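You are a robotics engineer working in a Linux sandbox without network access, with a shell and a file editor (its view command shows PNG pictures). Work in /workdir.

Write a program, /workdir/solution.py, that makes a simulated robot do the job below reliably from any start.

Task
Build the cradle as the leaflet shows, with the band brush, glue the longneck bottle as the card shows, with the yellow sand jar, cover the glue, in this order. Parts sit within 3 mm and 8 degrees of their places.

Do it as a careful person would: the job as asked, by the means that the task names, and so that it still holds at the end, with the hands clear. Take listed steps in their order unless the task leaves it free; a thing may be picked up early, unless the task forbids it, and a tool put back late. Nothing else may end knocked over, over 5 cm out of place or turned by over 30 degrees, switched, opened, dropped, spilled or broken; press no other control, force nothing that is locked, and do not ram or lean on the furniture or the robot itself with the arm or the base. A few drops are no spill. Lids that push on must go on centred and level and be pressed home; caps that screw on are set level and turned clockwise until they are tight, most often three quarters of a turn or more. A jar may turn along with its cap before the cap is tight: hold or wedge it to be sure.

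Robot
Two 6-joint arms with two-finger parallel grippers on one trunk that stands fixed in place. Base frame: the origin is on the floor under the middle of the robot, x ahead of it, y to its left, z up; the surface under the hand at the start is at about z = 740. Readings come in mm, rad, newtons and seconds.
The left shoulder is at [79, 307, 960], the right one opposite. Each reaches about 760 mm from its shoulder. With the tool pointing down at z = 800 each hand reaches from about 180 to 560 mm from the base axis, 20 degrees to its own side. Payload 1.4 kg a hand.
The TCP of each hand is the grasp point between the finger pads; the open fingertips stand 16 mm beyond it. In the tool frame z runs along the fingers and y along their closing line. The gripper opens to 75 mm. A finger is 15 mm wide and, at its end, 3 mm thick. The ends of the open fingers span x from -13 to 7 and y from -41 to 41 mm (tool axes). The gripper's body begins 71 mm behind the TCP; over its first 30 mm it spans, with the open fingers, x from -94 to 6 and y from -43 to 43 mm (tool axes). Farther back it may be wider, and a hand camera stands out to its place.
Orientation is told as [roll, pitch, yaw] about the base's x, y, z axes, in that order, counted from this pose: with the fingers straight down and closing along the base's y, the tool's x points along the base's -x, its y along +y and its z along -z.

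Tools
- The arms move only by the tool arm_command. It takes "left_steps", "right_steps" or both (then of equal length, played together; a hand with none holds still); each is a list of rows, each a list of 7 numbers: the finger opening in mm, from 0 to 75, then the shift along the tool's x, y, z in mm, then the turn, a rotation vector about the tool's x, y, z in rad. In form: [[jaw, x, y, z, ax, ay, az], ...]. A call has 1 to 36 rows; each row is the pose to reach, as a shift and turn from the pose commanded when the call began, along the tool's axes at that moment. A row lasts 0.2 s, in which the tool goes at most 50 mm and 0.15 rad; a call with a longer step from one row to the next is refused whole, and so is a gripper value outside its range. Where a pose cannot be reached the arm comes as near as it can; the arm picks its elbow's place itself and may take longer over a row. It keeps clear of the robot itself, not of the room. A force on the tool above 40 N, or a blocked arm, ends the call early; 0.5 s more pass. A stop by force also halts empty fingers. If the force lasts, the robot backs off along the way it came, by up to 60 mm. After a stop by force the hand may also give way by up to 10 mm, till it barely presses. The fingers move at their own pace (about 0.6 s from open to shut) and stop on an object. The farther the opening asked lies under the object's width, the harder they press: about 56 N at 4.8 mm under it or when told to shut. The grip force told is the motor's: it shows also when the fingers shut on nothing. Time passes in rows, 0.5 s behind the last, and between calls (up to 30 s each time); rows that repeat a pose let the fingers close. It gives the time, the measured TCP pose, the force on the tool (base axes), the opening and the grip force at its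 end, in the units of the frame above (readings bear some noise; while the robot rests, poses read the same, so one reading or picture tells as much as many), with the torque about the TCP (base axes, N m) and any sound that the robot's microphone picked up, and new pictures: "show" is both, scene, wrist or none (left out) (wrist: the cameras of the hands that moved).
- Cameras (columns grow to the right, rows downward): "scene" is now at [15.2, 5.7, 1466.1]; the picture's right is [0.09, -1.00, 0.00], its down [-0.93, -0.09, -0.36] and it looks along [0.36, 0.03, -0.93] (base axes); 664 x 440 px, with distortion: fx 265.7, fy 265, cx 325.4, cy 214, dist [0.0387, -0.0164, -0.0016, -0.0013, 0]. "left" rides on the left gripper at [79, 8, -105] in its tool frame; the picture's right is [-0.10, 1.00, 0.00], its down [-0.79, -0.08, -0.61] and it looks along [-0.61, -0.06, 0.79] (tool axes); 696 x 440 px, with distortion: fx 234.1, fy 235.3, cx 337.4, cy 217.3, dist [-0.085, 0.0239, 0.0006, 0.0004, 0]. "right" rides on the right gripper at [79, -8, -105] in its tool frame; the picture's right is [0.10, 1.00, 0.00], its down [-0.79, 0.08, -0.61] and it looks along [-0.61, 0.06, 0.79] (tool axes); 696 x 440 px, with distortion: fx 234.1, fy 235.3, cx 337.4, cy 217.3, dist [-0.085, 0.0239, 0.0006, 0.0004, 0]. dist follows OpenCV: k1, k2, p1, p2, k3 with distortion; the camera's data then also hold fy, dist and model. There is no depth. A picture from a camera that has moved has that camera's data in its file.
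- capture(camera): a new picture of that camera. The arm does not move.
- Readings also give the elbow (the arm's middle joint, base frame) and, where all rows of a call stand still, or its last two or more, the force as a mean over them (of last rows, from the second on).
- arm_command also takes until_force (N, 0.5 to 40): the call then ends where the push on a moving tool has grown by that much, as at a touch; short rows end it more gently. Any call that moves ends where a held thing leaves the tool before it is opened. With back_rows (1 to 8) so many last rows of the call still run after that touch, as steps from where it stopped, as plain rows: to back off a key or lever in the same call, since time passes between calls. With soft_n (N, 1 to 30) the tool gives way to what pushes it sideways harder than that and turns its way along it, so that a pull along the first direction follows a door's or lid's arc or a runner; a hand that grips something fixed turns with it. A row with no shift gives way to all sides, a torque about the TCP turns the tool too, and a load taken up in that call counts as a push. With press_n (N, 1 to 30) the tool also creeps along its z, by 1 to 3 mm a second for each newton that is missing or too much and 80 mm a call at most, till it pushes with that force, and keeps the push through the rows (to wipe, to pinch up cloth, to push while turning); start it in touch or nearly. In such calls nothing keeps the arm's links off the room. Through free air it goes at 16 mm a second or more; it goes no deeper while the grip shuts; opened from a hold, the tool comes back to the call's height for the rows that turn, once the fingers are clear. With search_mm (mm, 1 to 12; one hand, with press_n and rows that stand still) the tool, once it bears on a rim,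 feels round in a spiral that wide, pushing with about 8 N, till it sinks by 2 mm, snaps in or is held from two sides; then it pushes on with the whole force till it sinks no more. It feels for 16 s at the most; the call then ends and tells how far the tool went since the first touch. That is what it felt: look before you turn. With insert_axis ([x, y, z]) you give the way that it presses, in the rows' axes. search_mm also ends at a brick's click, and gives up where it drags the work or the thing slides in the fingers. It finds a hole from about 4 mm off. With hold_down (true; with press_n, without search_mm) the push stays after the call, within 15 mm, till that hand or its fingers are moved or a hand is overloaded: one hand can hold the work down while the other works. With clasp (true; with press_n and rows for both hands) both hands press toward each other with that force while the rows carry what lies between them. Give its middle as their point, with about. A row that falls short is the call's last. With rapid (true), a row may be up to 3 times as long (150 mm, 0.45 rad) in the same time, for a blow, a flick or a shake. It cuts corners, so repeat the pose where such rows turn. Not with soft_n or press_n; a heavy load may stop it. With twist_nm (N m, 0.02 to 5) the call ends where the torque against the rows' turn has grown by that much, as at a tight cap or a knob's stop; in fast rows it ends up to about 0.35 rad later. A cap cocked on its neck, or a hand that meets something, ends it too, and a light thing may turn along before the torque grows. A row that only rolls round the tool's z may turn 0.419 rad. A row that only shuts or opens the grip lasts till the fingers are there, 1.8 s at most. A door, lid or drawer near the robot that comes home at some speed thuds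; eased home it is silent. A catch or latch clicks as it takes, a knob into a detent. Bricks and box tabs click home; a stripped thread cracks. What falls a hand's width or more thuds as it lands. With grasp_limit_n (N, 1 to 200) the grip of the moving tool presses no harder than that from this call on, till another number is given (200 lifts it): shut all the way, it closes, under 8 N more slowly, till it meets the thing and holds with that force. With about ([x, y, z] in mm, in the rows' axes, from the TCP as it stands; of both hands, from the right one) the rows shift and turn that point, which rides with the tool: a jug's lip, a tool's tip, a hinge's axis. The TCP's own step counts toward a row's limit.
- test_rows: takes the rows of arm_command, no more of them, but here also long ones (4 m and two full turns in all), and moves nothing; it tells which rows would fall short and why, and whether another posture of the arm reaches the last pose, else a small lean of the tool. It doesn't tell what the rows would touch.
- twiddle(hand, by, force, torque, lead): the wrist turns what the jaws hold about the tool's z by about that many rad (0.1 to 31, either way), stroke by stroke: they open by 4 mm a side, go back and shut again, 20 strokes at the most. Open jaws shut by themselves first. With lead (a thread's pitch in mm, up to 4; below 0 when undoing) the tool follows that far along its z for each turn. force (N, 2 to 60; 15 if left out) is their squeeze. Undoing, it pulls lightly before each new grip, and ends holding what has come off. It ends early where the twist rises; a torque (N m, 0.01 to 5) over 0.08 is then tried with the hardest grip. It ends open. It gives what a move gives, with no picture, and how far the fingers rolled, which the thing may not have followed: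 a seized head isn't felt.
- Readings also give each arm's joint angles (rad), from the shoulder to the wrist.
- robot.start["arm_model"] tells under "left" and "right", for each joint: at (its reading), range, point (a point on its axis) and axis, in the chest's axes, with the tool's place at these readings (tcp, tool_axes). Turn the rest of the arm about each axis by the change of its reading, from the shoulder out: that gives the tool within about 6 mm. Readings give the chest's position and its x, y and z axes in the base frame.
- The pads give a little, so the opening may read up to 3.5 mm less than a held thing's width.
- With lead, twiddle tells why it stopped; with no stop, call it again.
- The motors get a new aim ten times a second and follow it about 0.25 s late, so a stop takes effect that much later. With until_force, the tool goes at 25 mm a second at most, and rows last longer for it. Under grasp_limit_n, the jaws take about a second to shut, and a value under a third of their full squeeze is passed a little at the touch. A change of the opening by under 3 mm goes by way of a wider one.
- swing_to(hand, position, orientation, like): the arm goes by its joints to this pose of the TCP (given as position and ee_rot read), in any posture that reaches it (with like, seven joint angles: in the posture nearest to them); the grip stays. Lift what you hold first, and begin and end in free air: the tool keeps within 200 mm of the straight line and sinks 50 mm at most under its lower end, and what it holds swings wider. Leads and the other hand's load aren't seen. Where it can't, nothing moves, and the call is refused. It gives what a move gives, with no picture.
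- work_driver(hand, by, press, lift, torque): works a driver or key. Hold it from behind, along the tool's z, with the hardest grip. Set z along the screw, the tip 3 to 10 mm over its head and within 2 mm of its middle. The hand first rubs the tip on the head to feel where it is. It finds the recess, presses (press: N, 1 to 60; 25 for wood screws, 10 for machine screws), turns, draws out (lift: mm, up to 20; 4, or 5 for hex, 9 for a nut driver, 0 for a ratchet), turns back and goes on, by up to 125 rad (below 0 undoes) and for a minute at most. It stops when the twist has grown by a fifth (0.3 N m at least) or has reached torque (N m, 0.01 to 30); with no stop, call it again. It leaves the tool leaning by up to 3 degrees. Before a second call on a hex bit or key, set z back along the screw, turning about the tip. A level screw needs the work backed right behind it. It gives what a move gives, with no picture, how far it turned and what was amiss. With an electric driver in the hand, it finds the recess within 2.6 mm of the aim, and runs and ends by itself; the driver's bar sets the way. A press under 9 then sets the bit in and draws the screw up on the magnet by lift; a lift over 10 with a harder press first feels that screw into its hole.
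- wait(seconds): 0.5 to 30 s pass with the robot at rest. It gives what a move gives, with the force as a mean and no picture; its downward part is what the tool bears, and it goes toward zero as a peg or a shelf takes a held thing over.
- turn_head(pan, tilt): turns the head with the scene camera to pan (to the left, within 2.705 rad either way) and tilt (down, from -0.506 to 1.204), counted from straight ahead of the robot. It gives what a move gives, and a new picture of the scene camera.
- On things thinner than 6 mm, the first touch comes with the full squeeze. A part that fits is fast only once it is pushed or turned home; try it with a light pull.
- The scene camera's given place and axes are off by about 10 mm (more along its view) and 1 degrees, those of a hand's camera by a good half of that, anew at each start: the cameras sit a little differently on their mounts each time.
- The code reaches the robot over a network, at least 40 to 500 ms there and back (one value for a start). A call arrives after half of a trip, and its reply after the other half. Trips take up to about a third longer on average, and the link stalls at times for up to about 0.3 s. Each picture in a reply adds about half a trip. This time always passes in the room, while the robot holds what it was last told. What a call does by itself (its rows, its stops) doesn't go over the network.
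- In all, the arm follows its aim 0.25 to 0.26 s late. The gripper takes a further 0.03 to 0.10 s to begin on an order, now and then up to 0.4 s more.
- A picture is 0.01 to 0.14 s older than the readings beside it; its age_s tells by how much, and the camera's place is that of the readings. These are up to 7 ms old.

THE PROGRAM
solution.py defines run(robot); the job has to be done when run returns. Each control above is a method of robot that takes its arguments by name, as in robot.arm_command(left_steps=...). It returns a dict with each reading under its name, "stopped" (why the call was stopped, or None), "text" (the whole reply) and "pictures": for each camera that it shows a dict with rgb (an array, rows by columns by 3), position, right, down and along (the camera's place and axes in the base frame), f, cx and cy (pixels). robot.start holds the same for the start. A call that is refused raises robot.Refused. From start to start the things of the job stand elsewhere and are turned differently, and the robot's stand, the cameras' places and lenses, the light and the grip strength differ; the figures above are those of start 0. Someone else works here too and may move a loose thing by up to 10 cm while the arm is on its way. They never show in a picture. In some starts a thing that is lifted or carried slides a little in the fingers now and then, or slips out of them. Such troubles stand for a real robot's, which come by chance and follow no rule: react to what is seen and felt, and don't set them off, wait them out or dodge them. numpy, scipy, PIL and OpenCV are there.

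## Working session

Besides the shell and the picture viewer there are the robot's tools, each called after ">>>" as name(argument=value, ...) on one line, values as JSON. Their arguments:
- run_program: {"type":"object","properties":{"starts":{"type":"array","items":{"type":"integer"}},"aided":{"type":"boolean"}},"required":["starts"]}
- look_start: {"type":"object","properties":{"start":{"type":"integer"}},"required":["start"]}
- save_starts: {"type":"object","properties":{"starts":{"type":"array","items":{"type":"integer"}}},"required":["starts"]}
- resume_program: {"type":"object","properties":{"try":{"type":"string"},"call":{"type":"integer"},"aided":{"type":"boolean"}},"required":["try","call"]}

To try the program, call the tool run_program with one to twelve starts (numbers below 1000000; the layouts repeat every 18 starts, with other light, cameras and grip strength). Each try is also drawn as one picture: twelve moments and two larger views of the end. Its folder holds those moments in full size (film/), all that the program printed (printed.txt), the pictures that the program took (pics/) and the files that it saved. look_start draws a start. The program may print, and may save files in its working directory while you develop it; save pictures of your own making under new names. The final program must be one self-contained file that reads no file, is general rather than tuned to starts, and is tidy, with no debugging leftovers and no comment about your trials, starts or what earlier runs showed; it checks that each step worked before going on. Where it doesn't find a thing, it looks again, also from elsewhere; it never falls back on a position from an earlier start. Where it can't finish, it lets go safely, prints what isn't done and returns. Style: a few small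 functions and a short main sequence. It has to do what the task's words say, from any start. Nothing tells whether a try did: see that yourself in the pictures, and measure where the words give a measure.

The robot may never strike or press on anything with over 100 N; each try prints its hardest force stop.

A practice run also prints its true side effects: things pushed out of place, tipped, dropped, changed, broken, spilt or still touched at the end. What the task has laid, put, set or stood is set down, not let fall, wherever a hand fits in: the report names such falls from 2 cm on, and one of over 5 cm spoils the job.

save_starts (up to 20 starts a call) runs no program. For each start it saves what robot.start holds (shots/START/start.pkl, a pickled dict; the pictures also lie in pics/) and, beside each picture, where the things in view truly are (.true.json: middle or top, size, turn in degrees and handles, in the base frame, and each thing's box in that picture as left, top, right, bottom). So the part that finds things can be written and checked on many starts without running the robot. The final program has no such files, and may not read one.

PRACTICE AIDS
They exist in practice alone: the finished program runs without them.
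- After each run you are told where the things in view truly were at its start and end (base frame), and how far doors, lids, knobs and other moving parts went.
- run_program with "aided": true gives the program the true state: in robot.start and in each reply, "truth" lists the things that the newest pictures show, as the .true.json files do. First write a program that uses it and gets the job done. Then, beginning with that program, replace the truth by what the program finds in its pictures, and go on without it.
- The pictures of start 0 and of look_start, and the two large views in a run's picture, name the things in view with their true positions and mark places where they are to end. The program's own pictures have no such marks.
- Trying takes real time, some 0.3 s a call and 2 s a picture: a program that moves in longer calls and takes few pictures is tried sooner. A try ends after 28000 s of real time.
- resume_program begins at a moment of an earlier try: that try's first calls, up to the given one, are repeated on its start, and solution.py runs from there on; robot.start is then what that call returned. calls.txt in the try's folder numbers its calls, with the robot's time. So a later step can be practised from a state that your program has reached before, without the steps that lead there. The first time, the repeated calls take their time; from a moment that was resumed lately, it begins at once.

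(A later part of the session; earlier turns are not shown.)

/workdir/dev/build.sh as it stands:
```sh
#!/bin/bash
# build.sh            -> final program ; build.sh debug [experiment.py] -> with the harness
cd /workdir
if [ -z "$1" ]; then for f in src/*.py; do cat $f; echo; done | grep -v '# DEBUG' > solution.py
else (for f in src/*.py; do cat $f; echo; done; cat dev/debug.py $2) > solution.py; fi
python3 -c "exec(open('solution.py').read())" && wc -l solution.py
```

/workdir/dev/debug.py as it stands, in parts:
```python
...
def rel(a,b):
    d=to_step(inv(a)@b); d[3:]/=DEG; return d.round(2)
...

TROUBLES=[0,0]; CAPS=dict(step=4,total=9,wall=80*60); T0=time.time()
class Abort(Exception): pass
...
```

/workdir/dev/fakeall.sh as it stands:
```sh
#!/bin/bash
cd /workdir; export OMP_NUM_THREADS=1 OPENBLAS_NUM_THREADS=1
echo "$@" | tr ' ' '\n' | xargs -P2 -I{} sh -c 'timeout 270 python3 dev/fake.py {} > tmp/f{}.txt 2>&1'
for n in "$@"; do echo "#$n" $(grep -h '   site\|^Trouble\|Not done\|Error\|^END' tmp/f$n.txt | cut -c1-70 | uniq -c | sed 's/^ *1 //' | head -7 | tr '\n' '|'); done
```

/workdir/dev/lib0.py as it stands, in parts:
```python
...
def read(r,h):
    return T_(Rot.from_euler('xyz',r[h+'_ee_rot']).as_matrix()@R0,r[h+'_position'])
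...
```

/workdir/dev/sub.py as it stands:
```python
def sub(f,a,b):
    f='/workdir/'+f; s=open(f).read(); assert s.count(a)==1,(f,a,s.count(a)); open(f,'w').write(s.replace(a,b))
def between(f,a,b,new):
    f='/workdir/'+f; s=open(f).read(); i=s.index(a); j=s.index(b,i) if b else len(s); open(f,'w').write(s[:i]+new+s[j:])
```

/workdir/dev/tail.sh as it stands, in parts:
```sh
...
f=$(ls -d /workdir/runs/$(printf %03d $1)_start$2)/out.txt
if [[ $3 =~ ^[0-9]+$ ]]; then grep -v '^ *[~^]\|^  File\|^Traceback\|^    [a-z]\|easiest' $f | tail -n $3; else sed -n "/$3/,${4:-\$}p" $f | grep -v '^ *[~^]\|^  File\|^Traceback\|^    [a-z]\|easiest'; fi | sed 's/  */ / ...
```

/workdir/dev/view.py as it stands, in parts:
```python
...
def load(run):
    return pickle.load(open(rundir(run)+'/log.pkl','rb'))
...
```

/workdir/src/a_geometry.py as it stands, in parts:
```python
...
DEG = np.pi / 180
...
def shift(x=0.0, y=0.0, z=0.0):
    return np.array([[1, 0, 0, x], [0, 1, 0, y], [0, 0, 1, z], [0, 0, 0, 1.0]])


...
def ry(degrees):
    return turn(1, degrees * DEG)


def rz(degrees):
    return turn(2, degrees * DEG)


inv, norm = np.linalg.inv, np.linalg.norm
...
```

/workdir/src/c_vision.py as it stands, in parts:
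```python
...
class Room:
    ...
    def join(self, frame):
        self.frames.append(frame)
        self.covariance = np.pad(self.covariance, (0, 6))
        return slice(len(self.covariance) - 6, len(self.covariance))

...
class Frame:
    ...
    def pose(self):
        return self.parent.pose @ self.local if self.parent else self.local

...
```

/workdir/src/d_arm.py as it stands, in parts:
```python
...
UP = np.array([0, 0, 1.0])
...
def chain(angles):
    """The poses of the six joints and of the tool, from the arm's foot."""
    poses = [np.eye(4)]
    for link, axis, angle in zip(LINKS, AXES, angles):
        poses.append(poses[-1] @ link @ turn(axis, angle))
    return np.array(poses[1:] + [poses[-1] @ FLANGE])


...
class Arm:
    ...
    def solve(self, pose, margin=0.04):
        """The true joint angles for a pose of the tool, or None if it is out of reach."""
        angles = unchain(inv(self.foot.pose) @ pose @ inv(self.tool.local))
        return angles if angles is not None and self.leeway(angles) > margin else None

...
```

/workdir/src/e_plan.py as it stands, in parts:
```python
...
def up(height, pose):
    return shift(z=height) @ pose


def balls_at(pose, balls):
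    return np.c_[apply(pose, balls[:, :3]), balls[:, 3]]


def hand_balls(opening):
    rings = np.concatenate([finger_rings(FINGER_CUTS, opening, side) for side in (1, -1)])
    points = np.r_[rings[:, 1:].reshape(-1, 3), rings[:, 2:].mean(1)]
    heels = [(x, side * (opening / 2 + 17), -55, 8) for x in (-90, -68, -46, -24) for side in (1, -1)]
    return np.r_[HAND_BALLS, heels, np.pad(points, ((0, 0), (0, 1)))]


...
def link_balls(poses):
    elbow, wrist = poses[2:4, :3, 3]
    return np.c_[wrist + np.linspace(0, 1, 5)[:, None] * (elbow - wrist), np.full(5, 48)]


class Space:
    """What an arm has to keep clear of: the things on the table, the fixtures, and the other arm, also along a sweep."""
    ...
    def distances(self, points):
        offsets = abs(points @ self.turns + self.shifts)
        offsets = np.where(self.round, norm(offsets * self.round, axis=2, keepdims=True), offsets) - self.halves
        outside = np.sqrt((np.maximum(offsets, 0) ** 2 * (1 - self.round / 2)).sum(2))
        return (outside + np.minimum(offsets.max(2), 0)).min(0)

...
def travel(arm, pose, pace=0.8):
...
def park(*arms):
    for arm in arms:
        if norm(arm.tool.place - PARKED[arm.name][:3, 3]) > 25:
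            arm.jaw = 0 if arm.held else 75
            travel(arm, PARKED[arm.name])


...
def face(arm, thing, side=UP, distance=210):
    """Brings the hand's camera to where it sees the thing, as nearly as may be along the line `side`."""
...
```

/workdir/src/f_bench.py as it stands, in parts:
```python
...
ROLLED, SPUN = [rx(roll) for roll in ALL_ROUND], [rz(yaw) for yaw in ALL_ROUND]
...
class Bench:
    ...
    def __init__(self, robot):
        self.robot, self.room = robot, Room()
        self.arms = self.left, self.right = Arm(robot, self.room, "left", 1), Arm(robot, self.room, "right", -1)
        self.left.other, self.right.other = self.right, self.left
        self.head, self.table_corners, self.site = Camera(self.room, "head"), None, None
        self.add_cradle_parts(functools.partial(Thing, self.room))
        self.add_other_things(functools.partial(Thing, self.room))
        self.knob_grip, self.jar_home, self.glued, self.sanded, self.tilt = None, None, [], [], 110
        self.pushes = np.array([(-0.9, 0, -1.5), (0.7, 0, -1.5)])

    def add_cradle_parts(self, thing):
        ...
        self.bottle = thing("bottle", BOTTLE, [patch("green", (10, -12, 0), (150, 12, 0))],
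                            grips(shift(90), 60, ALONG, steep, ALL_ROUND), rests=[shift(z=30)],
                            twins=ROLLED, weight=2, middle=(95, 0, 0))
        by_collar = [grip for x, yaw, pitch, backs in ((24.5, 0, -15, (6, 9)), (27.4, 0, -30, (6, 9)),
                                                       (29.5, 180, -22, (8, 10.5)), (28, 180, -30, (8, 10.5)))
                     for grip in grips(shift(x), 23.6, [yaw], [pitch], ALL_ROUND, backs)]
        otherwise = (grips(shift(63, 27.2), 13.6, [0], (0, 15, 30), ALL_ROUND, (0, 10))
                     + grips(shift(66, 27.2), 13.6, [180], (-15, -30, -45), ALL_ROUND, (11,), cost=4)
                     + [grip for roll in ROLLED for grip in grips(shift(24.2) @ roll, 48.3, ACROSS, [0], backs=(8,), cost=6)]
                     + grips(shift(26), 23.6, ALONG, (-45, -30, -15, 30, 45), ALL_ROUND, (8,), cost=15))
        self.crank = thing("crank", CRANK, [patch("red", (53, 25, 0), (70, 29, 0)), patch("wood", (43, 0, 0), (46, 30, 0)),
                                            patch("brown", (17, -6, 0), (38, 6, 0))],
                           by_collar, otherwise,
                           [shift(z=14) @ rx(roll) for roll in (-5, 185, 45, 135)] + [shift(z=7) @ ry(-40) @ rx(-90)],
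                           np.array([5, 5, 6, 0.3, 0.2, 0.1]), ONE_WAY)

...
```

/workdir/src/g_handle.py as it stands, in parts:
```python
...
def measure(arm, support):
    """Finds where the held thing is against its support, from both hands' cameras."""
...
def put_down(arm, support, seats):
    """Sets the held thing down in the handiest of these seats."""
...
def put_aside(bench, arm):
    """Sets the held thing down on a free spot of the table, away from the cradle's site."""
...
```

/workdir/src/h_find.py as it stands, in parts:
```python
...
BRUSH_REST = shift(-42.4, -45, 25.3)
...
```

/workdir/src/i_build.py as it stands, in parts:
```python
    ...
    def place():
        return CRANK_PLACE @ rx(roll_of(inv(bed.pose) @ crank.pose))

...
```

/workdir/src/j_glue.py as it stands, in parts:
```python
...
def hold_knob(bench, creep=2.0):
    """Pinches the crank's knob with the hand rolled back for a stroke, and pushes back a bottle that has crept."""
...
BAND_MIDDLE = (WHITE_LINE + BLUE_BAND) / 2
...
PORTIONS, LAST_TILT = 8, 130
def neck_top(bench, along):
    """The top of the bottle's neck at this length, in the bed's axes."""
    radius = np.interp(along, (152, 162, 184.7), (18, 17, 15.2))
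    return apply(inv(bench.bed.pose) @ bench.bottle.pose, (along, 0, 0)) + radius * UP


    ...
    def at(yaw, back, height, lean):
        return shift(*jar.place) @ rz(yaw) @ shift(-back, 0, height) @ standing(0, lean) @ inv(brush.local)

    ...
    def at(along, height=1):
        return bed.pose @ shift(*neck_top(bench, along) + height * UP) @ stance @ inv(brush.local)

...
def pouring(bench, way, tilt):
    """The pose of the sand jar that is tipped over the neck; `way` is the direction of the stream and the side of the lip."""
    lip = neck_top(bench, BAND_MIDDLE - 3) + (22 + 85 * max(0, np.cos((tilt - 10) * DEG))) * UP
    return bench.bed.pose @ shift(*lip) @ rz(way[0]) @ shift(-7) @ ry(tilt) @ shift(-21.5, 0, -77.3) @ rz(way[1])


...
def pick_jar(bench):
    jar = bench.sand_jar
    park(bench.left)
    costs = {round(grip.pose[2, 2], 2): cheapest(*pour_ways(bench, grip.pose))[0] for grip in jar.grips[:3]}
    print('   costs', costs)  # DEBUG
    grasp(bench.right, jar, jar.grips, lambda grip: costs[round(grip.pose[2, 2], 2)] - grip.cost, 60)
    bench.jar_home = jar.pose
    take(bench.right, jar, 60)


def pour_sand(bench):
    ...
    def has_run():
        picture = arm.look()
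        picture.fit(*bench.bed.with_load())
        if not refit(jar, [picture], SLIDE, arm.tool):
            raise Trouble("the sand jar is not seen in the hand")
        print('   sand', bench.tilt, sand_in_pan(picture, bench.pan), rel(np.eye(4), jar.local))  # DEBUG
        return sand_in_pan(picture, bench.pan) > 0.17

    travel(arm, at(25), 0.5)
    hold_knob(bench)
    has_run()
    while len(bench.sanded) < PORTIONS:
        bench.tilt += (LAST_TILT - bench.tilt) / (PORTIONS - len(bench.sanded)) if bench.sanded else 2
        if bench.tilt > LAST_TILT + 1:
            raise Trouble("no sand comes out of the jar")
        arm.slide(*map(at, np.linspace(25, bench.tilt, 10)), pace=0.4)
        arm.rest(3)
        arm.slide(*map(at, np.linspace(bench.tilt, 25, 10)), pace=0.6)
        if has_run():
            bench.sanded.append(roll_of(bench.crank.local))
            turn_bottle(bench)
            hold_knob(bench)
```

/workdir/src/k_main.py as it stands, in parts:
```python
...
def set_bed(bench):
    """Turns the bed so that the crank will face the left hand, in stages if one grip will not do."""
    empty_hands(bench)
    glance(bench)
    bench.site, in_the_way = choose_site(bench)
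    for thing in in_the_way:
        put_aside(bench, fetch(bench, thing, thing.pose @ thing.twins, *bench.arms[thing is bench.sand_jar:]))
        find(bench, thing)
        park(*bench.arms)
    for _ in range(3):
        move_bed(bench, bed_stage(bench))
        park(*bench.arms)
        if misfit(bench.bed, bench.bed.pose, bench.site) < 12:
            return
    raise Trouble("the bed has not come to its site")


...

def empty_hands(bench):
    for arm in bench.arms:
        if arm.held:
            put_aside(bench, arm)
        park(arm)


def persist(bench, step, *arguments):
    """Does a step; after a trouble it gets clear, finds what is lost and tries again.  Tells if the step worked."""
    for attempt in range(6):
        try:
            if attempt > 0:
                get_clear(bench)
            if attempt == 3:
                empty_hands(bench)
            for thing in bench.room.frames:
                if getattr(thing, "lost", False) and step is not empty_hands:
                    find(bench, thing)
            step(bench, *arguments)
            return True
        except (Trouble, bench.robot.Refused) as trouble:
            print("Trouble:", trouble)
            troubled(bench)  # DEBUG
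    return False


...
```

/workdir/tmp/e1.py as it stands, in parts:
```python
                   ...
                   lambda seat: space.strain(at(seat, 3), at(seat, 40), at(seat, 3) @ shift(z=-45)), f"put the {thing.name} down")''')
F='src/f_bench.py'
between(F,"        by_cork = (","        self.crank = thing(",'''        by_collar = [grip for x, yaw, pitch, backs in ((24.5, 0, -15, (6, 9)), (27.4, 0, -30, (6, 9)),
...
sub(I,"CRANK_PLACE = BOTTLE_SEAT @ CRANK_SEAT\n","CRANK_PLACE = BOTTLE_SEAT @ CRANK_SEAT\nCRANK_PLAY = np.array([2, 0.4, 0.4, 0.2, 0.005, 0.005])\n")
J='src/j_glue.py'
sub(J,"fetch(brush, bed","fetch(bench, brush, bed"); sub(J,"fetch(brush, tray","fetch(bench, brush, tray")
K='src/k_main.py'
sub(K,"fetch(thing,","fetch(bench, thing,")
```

```bash
cd /workdir && cat > tmp/e2.py <<'EOF'
import sys; sys.path.insert(0,'dev')
from sub import *
J='src/j_glue.py'; K='src/k_main.py'
sub(J,'''    lip = neck_top(bench, BAND_MIDDLE - 3) + (22 + 85 * max(0, np.cos((tilt - 10) * DEG))) * UP
    return bench.bed.pose @ shift(*lip) @ rz(way[0]) @ shift(-7) @ ry(tilt)''','''    lip = neck_top(bench, BAND_MIDDLE - 1) + (20 + 85 * max(0, np.cos((tilt - 10) * DEG))) * UP
    throw = 12 + 0.15 * max(0, tilt - 112)
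    return bench.bed.pose @ shift(*lip) @ rz(way[0]) @ shift(-throw) @ ry(tilt)''')
sub(J,"bench.pan) > 0.17","bench.pan) > 0.05")
sub(J,'''    travel(arm, at(25), 0.5)
    hold_knob(bench)
    has_run()
''','''    travel(arm, at(25), 0.5)
    with contextlib.suppress(NoWay):
        face(bench.left, jar, bench.bed.pose[:3, 0])
    measure(arm, bench.bed)
    print('   jar', rel(np.eye(4), inv(jar.local)))  # DEBUG
    hold_knob(bench)
''')
sub(J,"rel(np.eye(4), jar.local))","inv(jar.local)[:3, 3])")
sub(J,'''        bench.tilt += (LAST_TILT - bench.tilt) / (PORTIONS - len(bench.sanded)) if bench.sanded else 2
        if bench.tilt > LAST_TILT + 1:
''','''        bench.tilt += 1.4 * 1.1 ** len(bench.sanded)
        if bench.tilt > LAST_TILT and not bench.sanded:
''')
sub(K,'''    park(bench.left)
    if bench.right.held:
        put_down(bench.right, bench.table, bench.jar_home @ bench.sand_jar.twins)
    park(bench.right)
''','''    empty_hands(bench)
''')
between(K,"def empty_hands(","def persist(",'''def empty_hands(bench):
    """Sets down what the hands hold: a tool in its place if that can be done, anything else aside."""
    for arm in bench.arms:
        with contextlib.suppress(NoWay):
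            if arm.held is bench.brush:
                put_down(arm, bench.bottle_tray, BRUSH_REST @ ROLLED)
            if arm.held is bench.sand_jar and bench.jar_home is not None:
                put_down(arm, bench.table, [bench.jar_home @ rz(yaw) for yaw in (-15, 0, 15)])
        if arm.held:
            put_aside(bench, arm)
        park(arm)


''')
sub('src/f_bench.py',"[], [], 110","[], [], 111")
sub('dev/debug.py',"wall=80*60","wall=100*60")
EOF
python3 tmp/e2.py; dev/build.sh debug; time SKIP=short dev/fakeall.sh 0 1 2 3 4 5 6 7 8 9 10 11 12 13 14 15 16 17
```

```text
2188 solution.py
#0 site [340. 60.] 38.0 12.946619950865312 ['sand jar']|END calls 491 t 1002.5000000000033 cpu 50 wall 1|
#1 site [410. 40.] 58.00000000000001 36.921804430595245 []|END calls 466 t 980.3500000000033 cpu 39 wall 1|
#2 site [350. -20.] 50.0 22.367969890396775 []|END calls 464 t 962.8500000000029 cpu 44 wall 1|
#3 site [380. 60.] 70.0 20.287538991297197 []|Trouble: no clear way for the right arm|END calls 467 t 961.8000000000023 cpu 56 wall 1|
#4 site [390. -50.] 54.0 27.3721353762579 []|END calls 458 t 954.7500000000027 cpu 37 wall 1|
#5 site [400. 30.] 66.0 21.28247976483351 []|END calls 459 t 933.7000000000025 cpu 37 wall 1|
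#6 site [390. 20.] 58.00000000000001 28.029405399884666 []|END calls 463 t 946.3000000000026 cpu 35 wall 1|
#7 site [430. -10.] 62.0 24.708425079670832 []| 2 Trouble: the crank had to be laid down for a better grip|END calls 529 t 1058.7000000000041 cpu 49 wall 1|
#8 site [ 380. -130.] 58.00000000000001 19.708425079670832 ['sand jar'| 4 Trouble: the end stop lies where no hand can pick it up|Not done: aborted|END calls 239 t 473.2999999999994 cpu 33 wall 1|
#9 site [440. 50.] 62.0 29.708425079670832 []|END calls 483 t 984.1000000000035 cpu 42 wall 1|
#10 site [440. 50.] 62.0 24.708425079670832 ['sand jar']|END calls 489 t 1017.8000000000045 cpu 47 wall 1|
#11 site [420. 20.] 58.00000000000001 27.708425079670832 []|END calls 467 t 973.5000000000032 cpu 45 wall 1|
#12 site [440. 50.] 62.0 13.708425079670832 ['crank']|Trouble: the crank had to be laid down for a better grip| 4 Trouble: found no way to grip the sand jar|Not done: aborted|END calls 479 t 954.1500000000034 cpu 55 wall 1|
#13 site [420. -30.] 62.0 22.66525008366426 []|END calls 462 t 940.7500000000032 cpu 45 wall 1|
#14 site [420. -50.] 62.0 26.10962351046669 []| 4 Trouble: found no way to grip the sand jar|Not done: aborted|END calls 416 t 825.5500000000019 cpu 46 wall 1|
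#15 site [420. -90.] 62.0 17.708425079670832 ['sand jar']| 4 Trouble: the crank had to be laid down for a better grip|Not done: aborted|END calls 421 t 823.8000000000019 cpu 79 wall 1|
#16 site [340. 10.] 38.0 22.470760735544303 ['sand jar']|END calls 482 t 959.5500000000027 cpu 65 wall 1|
#17 site [370. 30.] 54.0 31.507364355701334 []|Trouble: the crank had to be laid down for a better grip|END calls 481 t 985.1500000000032 cpu 70 wall 1|
real	7m57.398s
user	14m35.580s
sys	0m1.320s
```

```bash
cd /workdir && for n in 7 15 17 12; do echo "## $n"; sed -n '/= set_crank/,/= glue_band/p' tmp/f$n.txt | grep "grip \|Trouble\|put the" | cut -c1-150; done; for n in 12 14; do grep "costs" tmp/f$n.txt | head -1; done; grep -h "costs" tmp/f{0,1,2,3,4,5,6,7,9,10,11,13,16,17}.txt | sed 's/np.float64//g; s/\(\.[0-9]\)[0-9]*)/\1)/g'; grep -h "   way" tmp/f{0,1,2,3,4,5,6,7,9,10,11,13,16,17}.txt | tr '\n' ' '; ls dev tmp/*.py | tr '\n' ' '
```

```text
## 7
  easiest grip the crank 10.62
   grip right crank 48.3 [24.2  -5.14  6.13] [ 0.    0.64 -0.77] [-0.   -0.77 -0.64]
  easiest put the crank down 378.53
Trouble: the crank had to be laid down for a better grip
  easiest grip the crank 9.7
   grip right crank 48.3 [24.2  -1.39  7.88] [ 0.    0.17 -0.98] [-0.   -0.98 -0.17]
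  easiest put the crank down 377.86
Trouble: the crank had to be laid down for a better grip
  easiest grip the crank 7.5
   grip right crank 13.6 [68.85 27.2  10.63] [-0.26  0.   -0.97] [ 0.97 -0.   -0.26]
  easiest grip the crank 4.4
   grip left crank 23.6 [32.5  -7.42  0.  ] [-0.37  0.93 -0.  ] [ 0.93  0.37 -0.  ]
  easiest grip the bottle 2.79
   grip right bottle 60 [30.  0.  0.] [ 0.57  0.14 -0.81] [-0.82  0.1  -0.56]
## 15
  easiest grip the crank 10.29
   grip right crank 48.3 [24.2  -6.13  5.14] [ 0.    0.77 -0.64] [-0.   -0.64 -0.77]
  easiest put the crank down 379.32
Trouble: the crank had to be laid down for a better grip
  easiest grip the crank 9.7
   grip right crank 48.3 [24.2  -4.    6.93] [ 0.    0.5  -0.87] [-0.   -0.87 -0.5 ]
  easiest put the crank down 378.03
Trouble: the crank had to be laid down for a better grip
  easiest grip the crank 9.05
   grip right crank 48.3 [24.2  -1.39  7.88] [ 0.    0.17 -0.98] [-0.   -0.98 -0.17]
  easiest put the crank down 377.94
Trouble: the crank had to be laid down for a better grip
  easiest grip the crank 9.71
   grip right crank 48.3 [24.2  -1.39  7.88] [ 0.    0.17 -0.98] [-0.   -0.98 -0.17]
  easiest put the crank down 377.85
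Trouble: the crank had to be laid down for a better grip
## 17
  easiest grip the crank 25.37
   grip right crank 23.6 [28.07 -0.    7.73] [-0.26  0.   -0.97] [ 0.97 -0.   -0.26]
  easiest put the crank down 378.19
Trouble: the crank had to be laid down for a better grip
  easiest grip the crank 8.14
   grip left crank 23.6 [33.43 -0.    9.74] [-0.37  0.   -0.93] [ 0.93 -0.   -0.37]
  easiest grip the bottle 2.84
   grip right bottle 60 [30.  0.  0.] [ 0.57  0.14 -0.81] [-0.82  0.1  -0.56]
## 12
  easiest grip the crank 9.57
   grip right crank 48.3 [24.2  -1.39  7.88] [ 0.    0.17 -0.98] [-0.   -0.98 -0.17]
  easiest put the crank down 377.61
Trouble: the crank had to be laid down for a better grip
  easiest grip the crank 7.9
   grip right crank 13.6 [68.85 27.2  10.63] [-0.26  0.   -0.97] [ 0.97 -0.   -0.26]
  easiest grip the crank 4.54
   grip left crank 23.6 [32.5  -7.3   1.29] [-0.37  0.91 -0.16] [ 0.93  0.37 -0.07]
  easiest grip the bottle 2.79
   grip right bottle 60 [30.  0.  0.] [ 0.57  0.14 -0.81] [-0.82  0.1  -0.56]
   costs {np.float64(-0.5): inf, np.float64(-0.74): np.float64(7.344191182107261), np.float64(-0.64): np.float64(4.244136185852756)}
   costs {np.float64(-0.5): inf, np.float64(-0.74): np.float64(8.963002340608991), np.float64(-0.64): np.float64(3.08232294993041)}
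   costs {(-0.5): (11.1), (-0.7): (10.6), (-0.6): (11.8)}
   costs {(-0.5): inf, (-0.7): (3.8), (-0.6): (3.0)}
   costs {(-0.5): (9.0), (-0.7): (12.8), (-0.6): (3.6)}
   costs {(-0.5): inf, (-0.7): (5.2), (-0.6): (4.6)}
   costs {(-0.5): inf, (-0.7): (5.2), (-0.6): (4.6)}
   costs {(-0.5): (9.8), (-0.7): (3.8), (-0.6): (2.5)}
   costs {(-0.5): inf, (-0.7): (4.4), (-0.6): (3.3)}
   costs {(-0.5): (9.9), (-0.7): (4.2), (-0.6): (3.3)}
   costs {(-0.5): inf, (-0.7): (4.9), (-0.6): (3.4)}
   costs {(-0.5): inf, (-0.7): (7.3), (-0.6): (4.2)}
   costs {(-0.5): inf, (-0.7): (7.2), (-0.6): (4.2)}
   costs {(-0.5): inf, (-0.7): (4.0), (-0.6): (2.9)}
   costs {(-0.5): inf, (-0.7): (7.5), (-0.6): (3.0)}
   costs {(-0.5): (9.0), (-0.7): (9.9), (-0.6): (4.5)}
   costs {(-0.5): (10.0), (-0.7): (5.9), (-0.6): (3.7)}
   way (-90, 100)    way (90, 320)    way (-90, 300)    way (90, 190)    way (90, 40)    way (90, 300)    way (90, 210)    way (90, 200)    way (90, 250)    way (90, 200)    way (90, 250)    way (90, 330)    way (120, 290)    way (105, 260) tmp/al.py tmp/b1.py tmp/b2.py tmp/c1.py tmp/c2.py tmp/c3.py tmp/c4.py tmp/c5.py tmp/c6.py tmp/c7.py tmp/c8.py tmp/c9.py tmp/e.py tmp/e1.py tmp/e2.py tmp/ed.py tmp/f1.py tmp/k1.py tmp/l1.py tmp/l2.py tmp/mont.py tmp/p1.py tmp/pm.py tmp/pm1.py tmp/pm2.py tmp/q.py tmp/q2.py tmp/st2.py tmp/st3.py tmp/t.py tmp/un.py tmp/x.py  dev: asm.py bedmap.py build.sh bumps.py calib.py ck.py debug.py e1.py e10.py e11.py e12.py e2.py e3.py e4.py e5.py e6.py e7.py e7lib.py e8.py e9.py fake.py fake_more.py fakeall.sh fits.py ft.py ft2.py lib.py lib0.py mc.py necks.py s1.py slips.py spots.py st.py sub.py sum.py tail.sh track.py view.py 
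```

```bash
cd /workdir && python3 - <<'EOF'
import sys; sys.path.insert(0,'dev')
from sub import *
sub('src/f_bench.py',"backs=(8,), cost=6)]","backs=(8,), cost=15)]")
EOF
dev/build.sh debug
cat > tmp/pm.py <<'EOF'
th=getattr(b,os.environ['TH'])
print('thing',th.place,[(t.name,t.place.round()) for t in (b.bed,b.sand_jar,b.glue_jar,b.parts_tray,b.bottle_tray,b.card,b.leaflet)])
def why(sp,pose):
    a=sp.arm.solve(pose)
    if a is None: return 'reach'
    poses = sp.arm.foot.pose @ chain(a); balls = np.r_[link_balls(poses), balls_at(poses[-1], sp.balls)]
    apart = norm(balls[:, None, :3] - sp.others[:, :3], axis=2) - sp.others[:, 3] - sp.margins
    d=sp.distances(balls[:, :3])-balls[:,3]
    o=dict(sh=norm((poses[4] - poses[0])[:2, 3]) - 95,up=norm(balls[5:, None, :3] - np.linspace(*poses[1:3, :3, 3], 6), axis=2).min() - 75,other=(apart.min(1)-balls[:,3]).min(),thing=d.min())
    return ' '.join(f'{k}{v:.0f}'+(str(balls[d.argmin()].round()) if k=='thing' else '') for k,v in o.items() if v<0) or 'ok'
for arm in b.arms:
    for g in th.grips:
        t=th.pose@g.pose; sp=Space(arm,[],g.opening); r=[why(sp,p) for p in (t,t@shift(z=-50),up(50,t))]+[why(Space(arm,[th],g.width),t)]
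        if r[0]!='reach': print(arm.name,t[:3,2],r)
EOF
for x in "8 stop" "12 sand_jar" "14 sand_jar"; do set -- $x; (TH=$2 PM=tmp/pm.py SKIP=short$([ $1 != 8 ] && echo ,parts) python3 dev/fake.py $1 > tmp/p$1.txt 2>&1 &) ; done; sleep 75; for n in 8 12 14; do sed -n '/^Trouble/,$p' tmp/p$n.txt | sed 's/  */ /g' | cut -c1-260 | head -26; done
```

```text
2188 solution.py
Trouble: found no way to grip the sand jar
thing [ 410. -163. 740.] [('bed', array([438., 51., 756.])), ('sand jar', array([ 410., -163., 740.])), ('glue jar', array([ 398., -285., 740.])), ('parts tray', array([469., 373., 740.])), ('bottle tray', array([ 557., -259., 740.])), ('card', array([ 730., -
left [-0.25 -0.62 -0.74] ['thing-13[398. -64. 792. 8.]', 'thing-23[417. -18. 815. 8.]', 'thing-13[405. -49. 828. 8.]', 'thing-17[412. -52. 778. 8.]']
left [-0.29 -0.71 -0.64] ['thing-11[393. -79. 797. 8.]', 'thing-23[412. -30. 812. 8.]', 'thing-20[403. -52. 813. 8.]', 'thing-9[405. -68. 780. 8.]']
left [ 0.66 0.09 -0.74] ['ok', 'thing-3[ 145. 53. 1067. 48.]', 'ok', 'ok']
left [ 0.76 0.11 -0.64] ['ok', 'thing-10[ 138. 48. 1062. 48.]', 'ok', 'ok']
left [-0.46 -0.73 -0.5 ] ['ok', 'reach', 'reach', 'ok']
left [-0.32 -0.8 -0.5 ] ['ok', 'ok', 'ok', 'ok']
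left [-0.18 -0.85 -0.5 ] ['thing-18[439. -28. 782. 22.]', 'thing-27[448. 14. 807. 22.]', 'thing-8[439. -28. 832. 22.]', 'thing-18[439. -28. 782. 22.]']
left [-0.03 -0.87 -0.5 ] ['thing-22[415. -25. 782. 22.]', 'thing-48[416. 18. 807. 22.]', 'thing-25[415. -25. 832. 22.]', 'thing-22[415. -25. 782. 22.]']
left [ 0.12 -0.86 -0.5 ] ['thing-30[392. -36. 825. 16.]', 'thing-21[385. 17. 807. 22.]', 'thing-29[391. -26. 832. 22.]', 'thing-30[392. -36. 825. 16.]']
left [ 0.27 -0.82 -0.5 ] ['thing-27[367. -32. 782. 22.]', 'ok', 'thing-19[367. -32. 832. 22.]', 'thing-27[367. -32. 782. 22.]']
left [ 0.41 -0.76 -0.5 ] ['thing-19[345. -41. 782. 22.]', 'ok', 'thing-7[345. -41. 832. 22.]', 'thing-19[345. -41. 782. 22.]']
left [ 0.53 -0.68 -0.5 ] ['ok', 'ok', 'ok', 'ok']
left [ 0.64 -0.58 -0.5 ] ['ok', 'ok', 'ok', 'ok']
left [ 0.73 -0.46 -0.5 ] ['ok', 'ok', 'ok', 'ok']
left [ 0.8 -0.32 -0.5 ] ['ok', 'ok', 'ok', 'ok']
left [ 0.85 -0.18 -0.5 ] ['ok', 'thing-6[ 141. 106. 1142. 48.]', 'ok', 'ok']
left [ 0.87 -0.03 -0.5 ]
Trouble: found no way to grip the sand jar
thing [ 390. -270. 740.] [('bed', array([418., -48., 756.])), ('sand jar', array([ 390., -270., 740.])), ('glue jar', array([ 411., -370., 740.])), ('parts tray', array([496., 279., 740.])), ('bottle tray', array([ 562., -290., 740.])), ('card', array([ 710., 
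left [-0.12 -0.86 -0.5 ] ['thing-22[ 409. -133. 782. 22.]', 'thing-34[415. -90. 807. 22.]', 'thing-12[ 409. -133. 832. 22.]', 'thing-22[ 409. -133. 782. 22.]']
left [ 0.03 -0.87 -0.5 ] ['thing-24[ 386. -142. 825. 16.]', 'thing-41[384. -89. 807. 22.]', 'thing-27[ 385. -132. 832. 22.]', 'thing-24[ 386. -142. 825. 16.]']
left [ 0.18 -0.85 -0.5 ] ['thing-30[ 363. -145. 825. 16.]', 'thing-16[352. -93. 807. 22.]', 'thing-28[ 361. -135. 832. 22.]', 'thing-30[ 363. -145. 825. 16.]']
left [ 0.32 -0.8 -0.5 ] ['thing-23[ 338. -142. 782. 22.]', 'ok', 'thing-18[ 338. -142. 832. 22.]', 'thing-23[ 338. -142. 782. 22.]']
left [ 0.46 -0.73 -0.5 ] ['thing-8[ 322. -161. 825. 16.]', 'ok', 'thing-6[ 317. -153. 832. 22.]', 'thing-8[ 322. -161. 825. 16.]']
left [ 0.58 -0.64 -0.5 ] ['ok', 'ok', 'ok', 'ok']
left [ 0.68 -0.53 -0.5 ] ['ok', 'ok', 'ok', 'ok']
left [ 0.76 -0.41 -0.5 ] ['ok', 'thing-6[ 142. 72. 1102. 48.]', 'ok', 'ok']
left [ 0.82 -0.27 -0.5 ] ['ok', 'thing-10[ 138. 56. 1078. 48.]', 'ok', 'ok']
right [ 0.41 0.53 -0.74] ['thing-11[ 384. -355. 807. 8.]', 'ok', 'ok', 'thing-3[ 378. -350. 807. 8.]']
right [ 0.47 0.6 -0.64] ['thing-11[ 384. -356. 797. 8.]', 'ok', 'ok', 'thing-3[ 377. -351. 797. 8.]']
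right [ 0.31 0.59 -0.74] ['thing-22[ 399. -355. 807. 8.]', 'ok', 'thing-1[ 384. -384. 828. 8.]', 'thing-15[ 392. -351. 807. 8.]']
```

```bash
cd /workdir && for n in 12 14; do grep "^right" tmp/p$n.txt | grep -v "\-0.5 \]" | sed 's/  */ /g; s/\[[ 0-9][ 0-9.-]*\]'"'"'/'"'"'/g' | tr -d "'" | cut -c1-100 | awk 'NR%2==0'; echo; done; tail -3 tmp/p8.txt | cut -c1-200; sed -n '/^Trouble/,$p' tmp/p8.txt | sed 's/  */ /g' | cut -c1-300 | head -12
```

```text
right [ 0.47 0.6 -0.64] [thing-11, ok, ok, thing-3]

     try [ 390. -140.] 38 inf
     try [ 390. -140.] 42 inf
     try
```

```bash
cd /workdir && sed -i 's/^for arm in b.arms:/for arm in b.arms[th is b.sand_jar:]:/' tmp/pm.py; for x in "8 stop" "12 sand_jar" "14 sand_jar"; do set -- $x; TH=$2 PM=tmp/pm.py SKIP=short$([ $1 != 8 ] && echo ,parts) python3 -u dev/fake.py $1 > tmp/p$1.txt 2>&1 & done; wait; for n in 12 14; do grep "^right" tmp/p$n.txt | grep  "\-0.64\]" | sed 's/  */ /g; s/\[[ 0-9][ 0-9.-]*\]'"'"'/'"'"'/g' | tr -d "'" | cut -c1-100; echo; done; sed -n '/^Trouble/,$p' tmp/p8.txt | sed 's/  */ /g' | cut -c1-300 | head -12
```

```text
right [ 0.11 -0.76 -0.64] [thing-36, reach, thing-18, thing-36]
right [ 0.24 -0.73 -0.64] [thing-35, thing-30, thing-19, thing-35]
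right [ 0.36 -0.68 -0.64] [thing-29, thing-35, thing-19, thing-29]
right [ 0.47 -0.6 -0.64] [thing-23, thing-19, thing-19, thing-23]
right [ 0.57 -0.51 -0.64] [thing-11, thing-7, thing-9, thing-10]
right [ 0.65 -0.41 -0.64] [thing-2, ok, thing-2, ok]
right [ 0.16 0.75 -0.64] [thing-38, thing-19, thing-13, thing-38]
right [ 0.03 0.77 -0.64] [thing-39, thing-19, thing-13, thing-39]
right [-0.11 0.76 -0.64] [thing-43, thing-19, thing-14, thing-43]
right [-0.24 0.73 -0.64] [thing-29, thing-17, thing-16, thing-28]
right [-0.36 0.68 -0.64] [thing-21, thing-12, thing-16, thing-13]
right [-0.47 0.6 -0.64] [thing-10, reach, reach, thing-4]

right [ 0.47 0.6 -0.64] [thing-11, ok, ok, thing-3]
right [ 0.36 0.68 -0.64] [thing-22, thing-1, thing-14, thing-15]
right [ 0.24 0.73 -0.64] [thing-37, thing-11, thing-16, thing-30]
right [ 0.11 0.76 -0.64] [thing-36, thing-12, thing-16, thing-36]
right [-0.03 0.77 -0.64] [thing-42, thing-9, thing-13, thing-42]
right [-0.16 0.75 -0.64] [thing-45, thing-7, thing-13, thing-45]
right [-0.29 0.71 -0.64] [thing-42, reach, thing-13, thing-42]
right [-0.41 0.65 -0.64] [thing-35, reach, reach, thing-35]
right [-0.24 -0.73 -0.64] [thing-11, reach, reach, thing-12]
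right [-0.11 -0.76 -0.64] [thing-23, thing-35, thing-13, thing-23]
right [ 0.03 -0.77 -0.64] [thing-31, thing-36, thing-19, thing-31]
right [ 0.16 -0.75 -0.64] [thing-37, thing-37, thing-18, thing-37]
right [ 0.29 -0.71 -0.64] [thing-33, thing-28, thing-17, thing-33]
right [ 0.41 -0.65 -0.64] [thing-26, thing-31, thing-18, thing-26]
right [ 0.51 -0.57 -0.64] [thing-12, thing-14, thing-9, thing-12]

Trouble: the end stop lies where no hand can pick it up
thing [491.73 171.69 746. ] [('bed', array([ 378., -132., 756.])), ('sand jar', array([ 351., -330., 740.])), ('glue jar', array([ 369., -522., 740.])), ('parts tray', array([417., 188., 740.])), ('bottle tray', array([ 515., -455., 740.])), ('card', array([ 656., -534., 740.])), ('leaflet', array([
left [ 0.64 -0.01 -0.77] ['ok', 'ok', 'ok', 'ok']
left [ 0.5 -0.01 -0.87] ['ok', 'ok', 'ok', 'ok']
left [ 0.34 -0.01 -0.94] ['ok', 'ok', 'ok', 'ok']
left [ 0.17 -0. -0.98] ['ok', 'ok', 'ok', 'ok']
left [ 0. -0. -1.] ['ok', 'ok', 'ok', 'ok']
```

```bash
cd /workdir && cat > tmp/l3.py <<'EOF'
exec(open('/workdir/dev/lib.py').read())
import glob
best=[]
for d in sorted(glob.glob('runs/0[23][0-9]_start*/log.pkl')):
    L=pickle.load(open(d,'rb'))
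    for x in L:
        if 'wanted' not in x or x['wanted'] is None or 'motors' not in x: continue
        side=1 if x['hand']=='left' else -1
        P=shift(60,300*side,900)@chain(x['motors']); b=link_balls(P)
        gap=(norm(np.maximum(abs(b[:,:2]-(-50,0))-(150,100),0),axis=1)-48)
        short=abs(x['aims'][-1]-x['motors']).max()
        if gap.min()<15: best.append((round(gap.min()),b[gap.argmin(),:3].round(),round(short,2),d[5:17],x['n']))
        if short>0.12 and not x['stopped'] and d[5:8]>='029': print(d[5:17],x['n'],x['hand'],round(gap.min()),(x['aims'][-1]-x['motors']).round(2).tolist(),[l for l in x['text'].split('\n') if 'reach' in l or 'robot' in l][:1])
for b in sorted(best,key=lambda b:b[0])[:12]: print(b)
EOF
python3 tmp/l3.py | cut -c1-330
```

```text
030_start128 85 right 129 [0.41, -0.06, -0.06, -0.24, 0.34, -0.23] []
030_start135 494 left 146 [-0.04, -0.0, -0.0, 0.0, -0.14, -0.02] []
030_start135 497 left 146 [-0.05, -0.0, -0.0, 0.0, -0.17, -0.02] []
030_start135 500 left 146 [-0.06, -0.0, -0.0, 0.0, -0.2, -0.02] []
030_start135 503 left 146 [-0.06, -0.0, -0.0, 0.0, -0.26, -0.02] []
030_start135 561 left 145 [-0.03, -0.0, 0.0, -0.02, -0.12, 0.0] []
030_start135 564 left 146 [-0.04, -0.0, 0.0, -0.01, -0.15, 0.0] []
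030_start135 567 left 146 [-0.05, -0.0, 0.0, -0.01, -0.2, 0.0] []
030_start135 570 left 145 [-0.06, -0.0, 0.0, -0.01, -0.23, 0.0] []
030_start135 573 left 146 [-0.07, -0.0, -0.0, -0.01, -0.25, 0.0] []
030_start135 634 left 144 [-0.03, 0.03, -0.02, 0.02, -0.13, -0.0] []
030_start135 637 left 144 [-0.04, 0.03, -0.02, 0.02, -0.16, -0.0] []
030_start135 640 left 144 [-0.05, 0.03, -0.02, 0.02, -0.18, -0.0] []
030_start135 643 left 144 [-0.06, 0.03, -0.02, 0.02, -0.21, -0.0] []
030_start135 646 left 144 [-0.07, 0.03, -0.02, 0.02, -0.23, -0.0] []
030_start135 649 left 145 [-0.08, 0.03, -0.02, 0.02, -0.26, -0.0] []
030_start135 668 left 144 [-0.03, 0.03, -0.03, 0.02, -0.13, -0.0] []
030_start135 671 left 144 [-0.04, 0.03, -0.02, 0.02, -0.15, -0.0] []
030_start135 674 left 144 [-0.05, 0.03, -0.03, 0.02, -0.18, -0.0] []
030_start135 677 left 144 [-0.06, 0.03, -0.03, 0.02, -0.21, -0.0] []
030_start135 680 left 144 [-0.07, 0.03, -0.03, 0.02, -0.23, -0.0] []
030_start135 683 left 144 [-0.08, 0.03, -0.03, 0.02, -0.26, -0.0] []
030_start135 751 left 143 [-0.05, -0.0, -0.0, 0.0, -0.15, -0.0] []
030_start135 754 left 143 [-0.06, -0.0, -0.0, 0.0, -0.17, -0.0] []
030_start135 757 left 143 [-0.07, -0.0, -0.0, 0.0, -0.2, -0.0] []
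030_start135 760 left 143 [-0.08, -0.0, -0.0, 0.0, -0.22, -0.0] []
030_start135 801 left 142 [-0.03, -0.0, -0.0, 0.0, -0.15, -0.0] []
030_start135 804 left 142 [-0.04, -0.0, -0.0, 0.0, -0.18, -0.0] []
030_start135 807 left 142 [-0.05, -0.0, -0.0, 0.0, -0.2, -0.0] []
030_start135 810 left 143 [-0.06, -0.0, -0.0, 0.0, -0.23, -0.0] []
030_start135 813 left 143 [-0.07, -0.0, -0.0, 0.0, -0.26, -0.0] []
030_start135 827 right 90 [0.02, 0.0, -0.02, -0.16, 0.04, 0.0] []
030_start136 302 left 214 [-1.12, 0.37, -0.6, 0.21, -0.04, -1.72] []
030_start137 233 left 183 [-0.37, 0.04, -0.07, 0.04, -0.13, 2.81] []
030_start142 149 right 147 [0.2, -0.25, 0.17, -0.06, 0.11, -0.03] []
030_start142 158 right 149 [0.19, -0.23, 0.16, -0.06, 0.1, -0.03] []
030_start142 167 right 149 [0.18, -0.23, 0.17, -0.06, 0.1, -0.02] []
030_start142 182 right 149 [0.19, -0.23, 0.16, -0.06, 0.11, -0.03] []
030_start142 191 right 149 [0.19, -0.23, 0.17, -0.06, 0.1, -0.03] []
031_start144 231 right 103 [0.18, -0.19, 0.12, -0.25, 0.2, -0.2] []
031_start144 241 right 115 [0.42, -0.31, 0.15, -0.21, -0.2, -0.24] []
031_start145 148 right 54 [0.27, 0.19, 0.12, -0.59, -0.24, -0.74] []
031_start145 158 right 52 [0.36, 0.16, -0.01, -0.39, -0.01, -0.27] []
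031_start145 167 right 97 [0.83, 0.16, 0.02, -0.32, -0.45, -0.75] []
031_start145 203 right 58 [-0.13, 0.37, 0.5, -0.27, -0.19, -0.36] []
031_start146 392 left 103 [-0.03, -0.0, 0.0, 0.0, -0.14, 0.0] []
031_start146 393 left 103 [-0.04, -0.0, 0.0, 0.0, -0.16, 0.0] []
031_start146 394 left 103 [-0.04, -0.0, 0.0, 0.0, -0.19, 0.0] []
031_start146 406 left 103 [-0.03, -0.0, 0.01, -0.01, -0.14, -0.0] []
031_start146 407 left 103 [-0.04, -0.0, 0.01, -0.01, -0.16, -0.0] []
031_start146 408 left 103 [-0.04, -0.0, 0.01, -0.01, -0.19, -0.0] []
031_start146 420 left 103 [-0.03, -0.0, -0.0, -0.01, -0.14, -0.0] []
031_start146 421 left 103 [-0.03, -0.0, -0.0, -0.01, -0.16, -0.0] []
031_start146 422 left 103 [-0.04, -0.0, -0.0, -0.01, -0.19, -0.0] []
031_start146 463 left 102 [-0.03, -0.0, 0.0, 0.0, -0.13, -0.0] []
031_start146 464 left 102 [-0.04, -0.0, 0.0, 0.0, -0.16, -0.0] []
031_start146 465 left 102 [-0.04, -0.0, 0.0, 0.0, -0.18, -0.0] []
031_start146 480 left 102 [-0.03, -0.0, 0.02, -0.01, -0.14, -0.0] []
031_start146 481 left 102 [-0.04, -0.0, 0.01, -0.01, -0.16, -0.0] []
031_start146 482 left 102 [-0.04, -0.0, 0.01, -0.01, -0.19, -0.0] []
031_start146 496 left 102 [-0.03, -0.0, 0.0, -0.0, -0.14, -0.0] []
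031_start146 497 left 102 [-0.04, -0.0, 0.0, -0.0, -0.16, -0.0] []
031_start146 498 left 102 [-0.04, -0.0, 0.0, -0.0, -0.18, -0.0] []
031_start146 539 left 101 [-0.03, -0.0, 0.01, -0.02, -0.13, 0.02] []
031_start146 540 left 101 [-0.04, -0.0, 0.01, -0.01, -0.16, 0.01] []
031_start146 541 left 101 [-0.04, -0.0, -0.0, -0.0, -0.18, -0.0] []
031_start146 555 left 101 [-0.03, -0.0, 0.0, -0.02, -0.13, -0.0] []
031_start146 556 left 101 [-0.03, -0.0, 0.0, -0.02, -0.16, -0.0] []
031_start146 557 left 101 [-0.04, -0.0, 0.0, -0.02, -0.18, -0.0] []
031_start146 570 left 101 [-0.03, -0.0, -0.0, 0.01, -0.14, -0.0] []
031_start146 571 left 101 [-0.03, -0.0, -0.0, 0.01, -0.16, -0.0] []
031_start146 572 left 101 [-0.04, -0.0, -0.0, 0.01, -0.18, -0.0] []
031_start147 420 left 100 [-0.02, -0.0, -0.0, -0.02, -0.13, -0.0] []
031_start147 421 left 100 [-0.03, -0.0, -0.0, -0.02, -0.16, -0.0] []
031_start147 422 left 100 [-0.04, -0.0, -0.0, -0.02, -0.18, -0.0] []
031_start147 443 left 100 [-0.03, -0.0, 0.01, -0.02, -0.13, -0.0] []
031_start147 444 left 100 [-0.03, -0.0, 0.01, -0.02, -0.16, 0.0] []
031_start147 445 left 100 [-0.04, -0.0, 0.01, -0.02, -0.18, -0.0] []
031_start147 485 left 100 [-0.02, -0.0, 0.01, -0.02, -0.13, 0.0] []
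031_start147 486 left 100 [-0.03, -0.0, -0.0, -0.02, -0.15, -0.0] []
031_start147 487 left 100 [-0.04, -0.0, -0.0, -0.02, -0.18, 0.0] []
031_start147 500 left 100 [-0.03, -0.0, -0.0, -0.02, -0.13, -0.0] []
031_start147 501 left 99 [-0.03, -0.0, -0.0, -0.02, -0.15, 0.0] []
031_start147 502 left 99 [-0.04, -0.0, -0.0, -0.02, -0.18, -0.0] []
031_start147 515 left 100 [-0.03, -0.0, -0.0, -0.02, -0.13, 0.02] []
031_start147 516 left 100 [-0.03, -0.0, -0.0, -0.02, -0.15, 0.01] []
031_start147 517 left 100 [-0.04, -0.0, -0.0, -0.02, -0.18, 0.02] []
031_start147 555 left 99 [-0.02, -0.0, 0.01, -0.02, -0.13, 0.0] []
031_start147 556 left 99 [-0.03, -0.0, 0.01, -0.02, -0.15, 0.0] []
031_start147 557 left 99 [-0.04, -0.0, 0.01, -0.03, -0.18, 0.0] []
031_start147 570 left 99 [-0.03, -0.0, -0.0, -0.01, -0.13, -0.0] []
031_start147 571 left 99 [-0.03, -0.0, -0.0, -0.01, -0.15, -0.0] []
031_start147 572 left 99 [-0.04, -0.0, -0.0, -0.01, -0.18, -0.0] []
031_start147 584 left 99 [-0.03, -0.0, 0.01, -0.03, -0.13, 0.01] []
031_start147 585 left 99 [-0.03, -0.0, 0.01, -0.03, -0.15, 0.01] []
031_start147 586 left 99 [-0.04, -0.0, 0.01, -0.03, -0.17, 0.01] []
031_start149 364 left 116 [-0.03, 0.0, 0.0, 0.01, -0.13, 0.0] []
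031_start149 365 left 116 [-0.04, 0.0, 0.0, 0.01, -0.15, 0.0] []
031_start149 366 left 116 [-0.05, 0.0, 0.0, 0.01, -0.18, 0.0] []
031_start149 379 left 116 [-0.03, 0.03, 0.0, 0.01, -0.14, -0.0] []
031_start149 380 left 115 [-0.04, 0.03, 0.0, 0.01, -0.16, 0.0] []
(-48, array([  94.,  -90., 1186.]), np.float64(0.02), '030_start136', 324)
(-48, array([  94.,  -90., 1186.]), np.float64(0.02), '030_start136', 326)
(-48, array([  94.,  -90., 1185.]), np.float64(0.02), '030_start136', 329)
(-48, array([  93.,  -89., 1184.]), np.float64(0.02), '030_start136', 340)
(-48, array([  93.,  -90., 1184.]), np.float64(0.02), '030_start136', 344)
(-44, array([ 104.,  -83., 1196.]), np.float64(0.02), '030_start135', 391)
(-44, array([ 104.,  -83., 1196.]), np.float64(0.02), '030_start135', 393)
(-44, array([ 104.,  -82., 1196.]), np.float64(0.02), '030_start135', 396)
(-44, array([ 104.,  -82., 1197.]), np.float64(0.02), '030_start135', 404)
(-37, array([ 111.,  -68., 1185.]), np.float64(0.02), '030_start137', 366)
(-36, array([ 112.,  -80., 1175.]), np.float64(0.02), '030_start137', 166)
(-36, array([ 112.,  -67., 1187.]), np.float64(0.02), '030_start137', 351)
```

```bash
cd /workdir && cat > tmp/l3.py <<'EOF'
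exec(open('/workdir/dev/lib.py').read())
def gaps(x,q):
    side=1 if x['hand']=='left' else -1
    P=shift(60,300*side,900)@chain(q); b=balls_at(P[-1],hand_balls(75))
    return round(norm(b[:, None, :3] - np.linspace(*P[1:3, :3, 3], 6), axis=2).min() - 75),b[b[:,0].argmin(),:3].round(),P[2,:3,3].round()
for d,ns in (('031_start144',(231,241)),('031_start145',(148,158,167,203)),('030_start142',(149,)),('030_start128',(85,)),('030_start136',(302,)),('030_start137',(233,))):
    L=pickle.load(open(f'runs/{d}/log.pkl','rb'))
    for n in ns:
        x=[x for x in L if x['n']==n][0]; print(d,n,min((gaps(x,q) for q in x['aims']),key=lambda g:g[0]),x['caller'][-4:-1])
EOF
python3 tmp/l3.py | sed 's/array//g; s/  */ /g' | cut -c1-200
```

```text
031_start144 231 (-31, ([ 111., -158., 974.]), ([ -71., -441., 1116.])) ['bring', 'face', 'travel']
031_start144 241 (-29, ([ 105., -148., 981.]), ([ -74., -450., 1104.])) ['bring', 'face', 'travel']
031_start145 148 (-29, ([ 57., -285., 1038.]), ([ 39., -443., 1166.])) ['bring', 'face', 'travel']
031_start145 158 (-15, ([ 60., -231., 992.]), ([ 4., -432., 1167.])) ['bring', 'face', 'travel']
031_start145 167 (-16, ([ 85., -242., 1000.]), ([ -30., -405., 1171.])) ['bring', 'face', 'travel']
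031_start145 203 (62, ([ 121., -363., 1159.]), ([ -13., -268., 1204.])) ['bring', 'face', 'travel']
030_start142 149 (-56, ([ 84., -200., 998.]), ([-155., -367., 1059.])) ['bring', 'face', 'travel']
030_start128 85 (-41, ([ 36., -335., 1033.]), ([ -66., -464., 1096.])) ['bring', 'face', 'travel']
030_start136 302 (145, ([329., 302., 939.]), ([ 225., 317., 1180.])) ['set_part', 'bring', 'travel']
030_start137 233 (165, ([345., 215., 912.]), ([ 246., 243., 1158.])) ['set_part', 'bring', 'travel']
```

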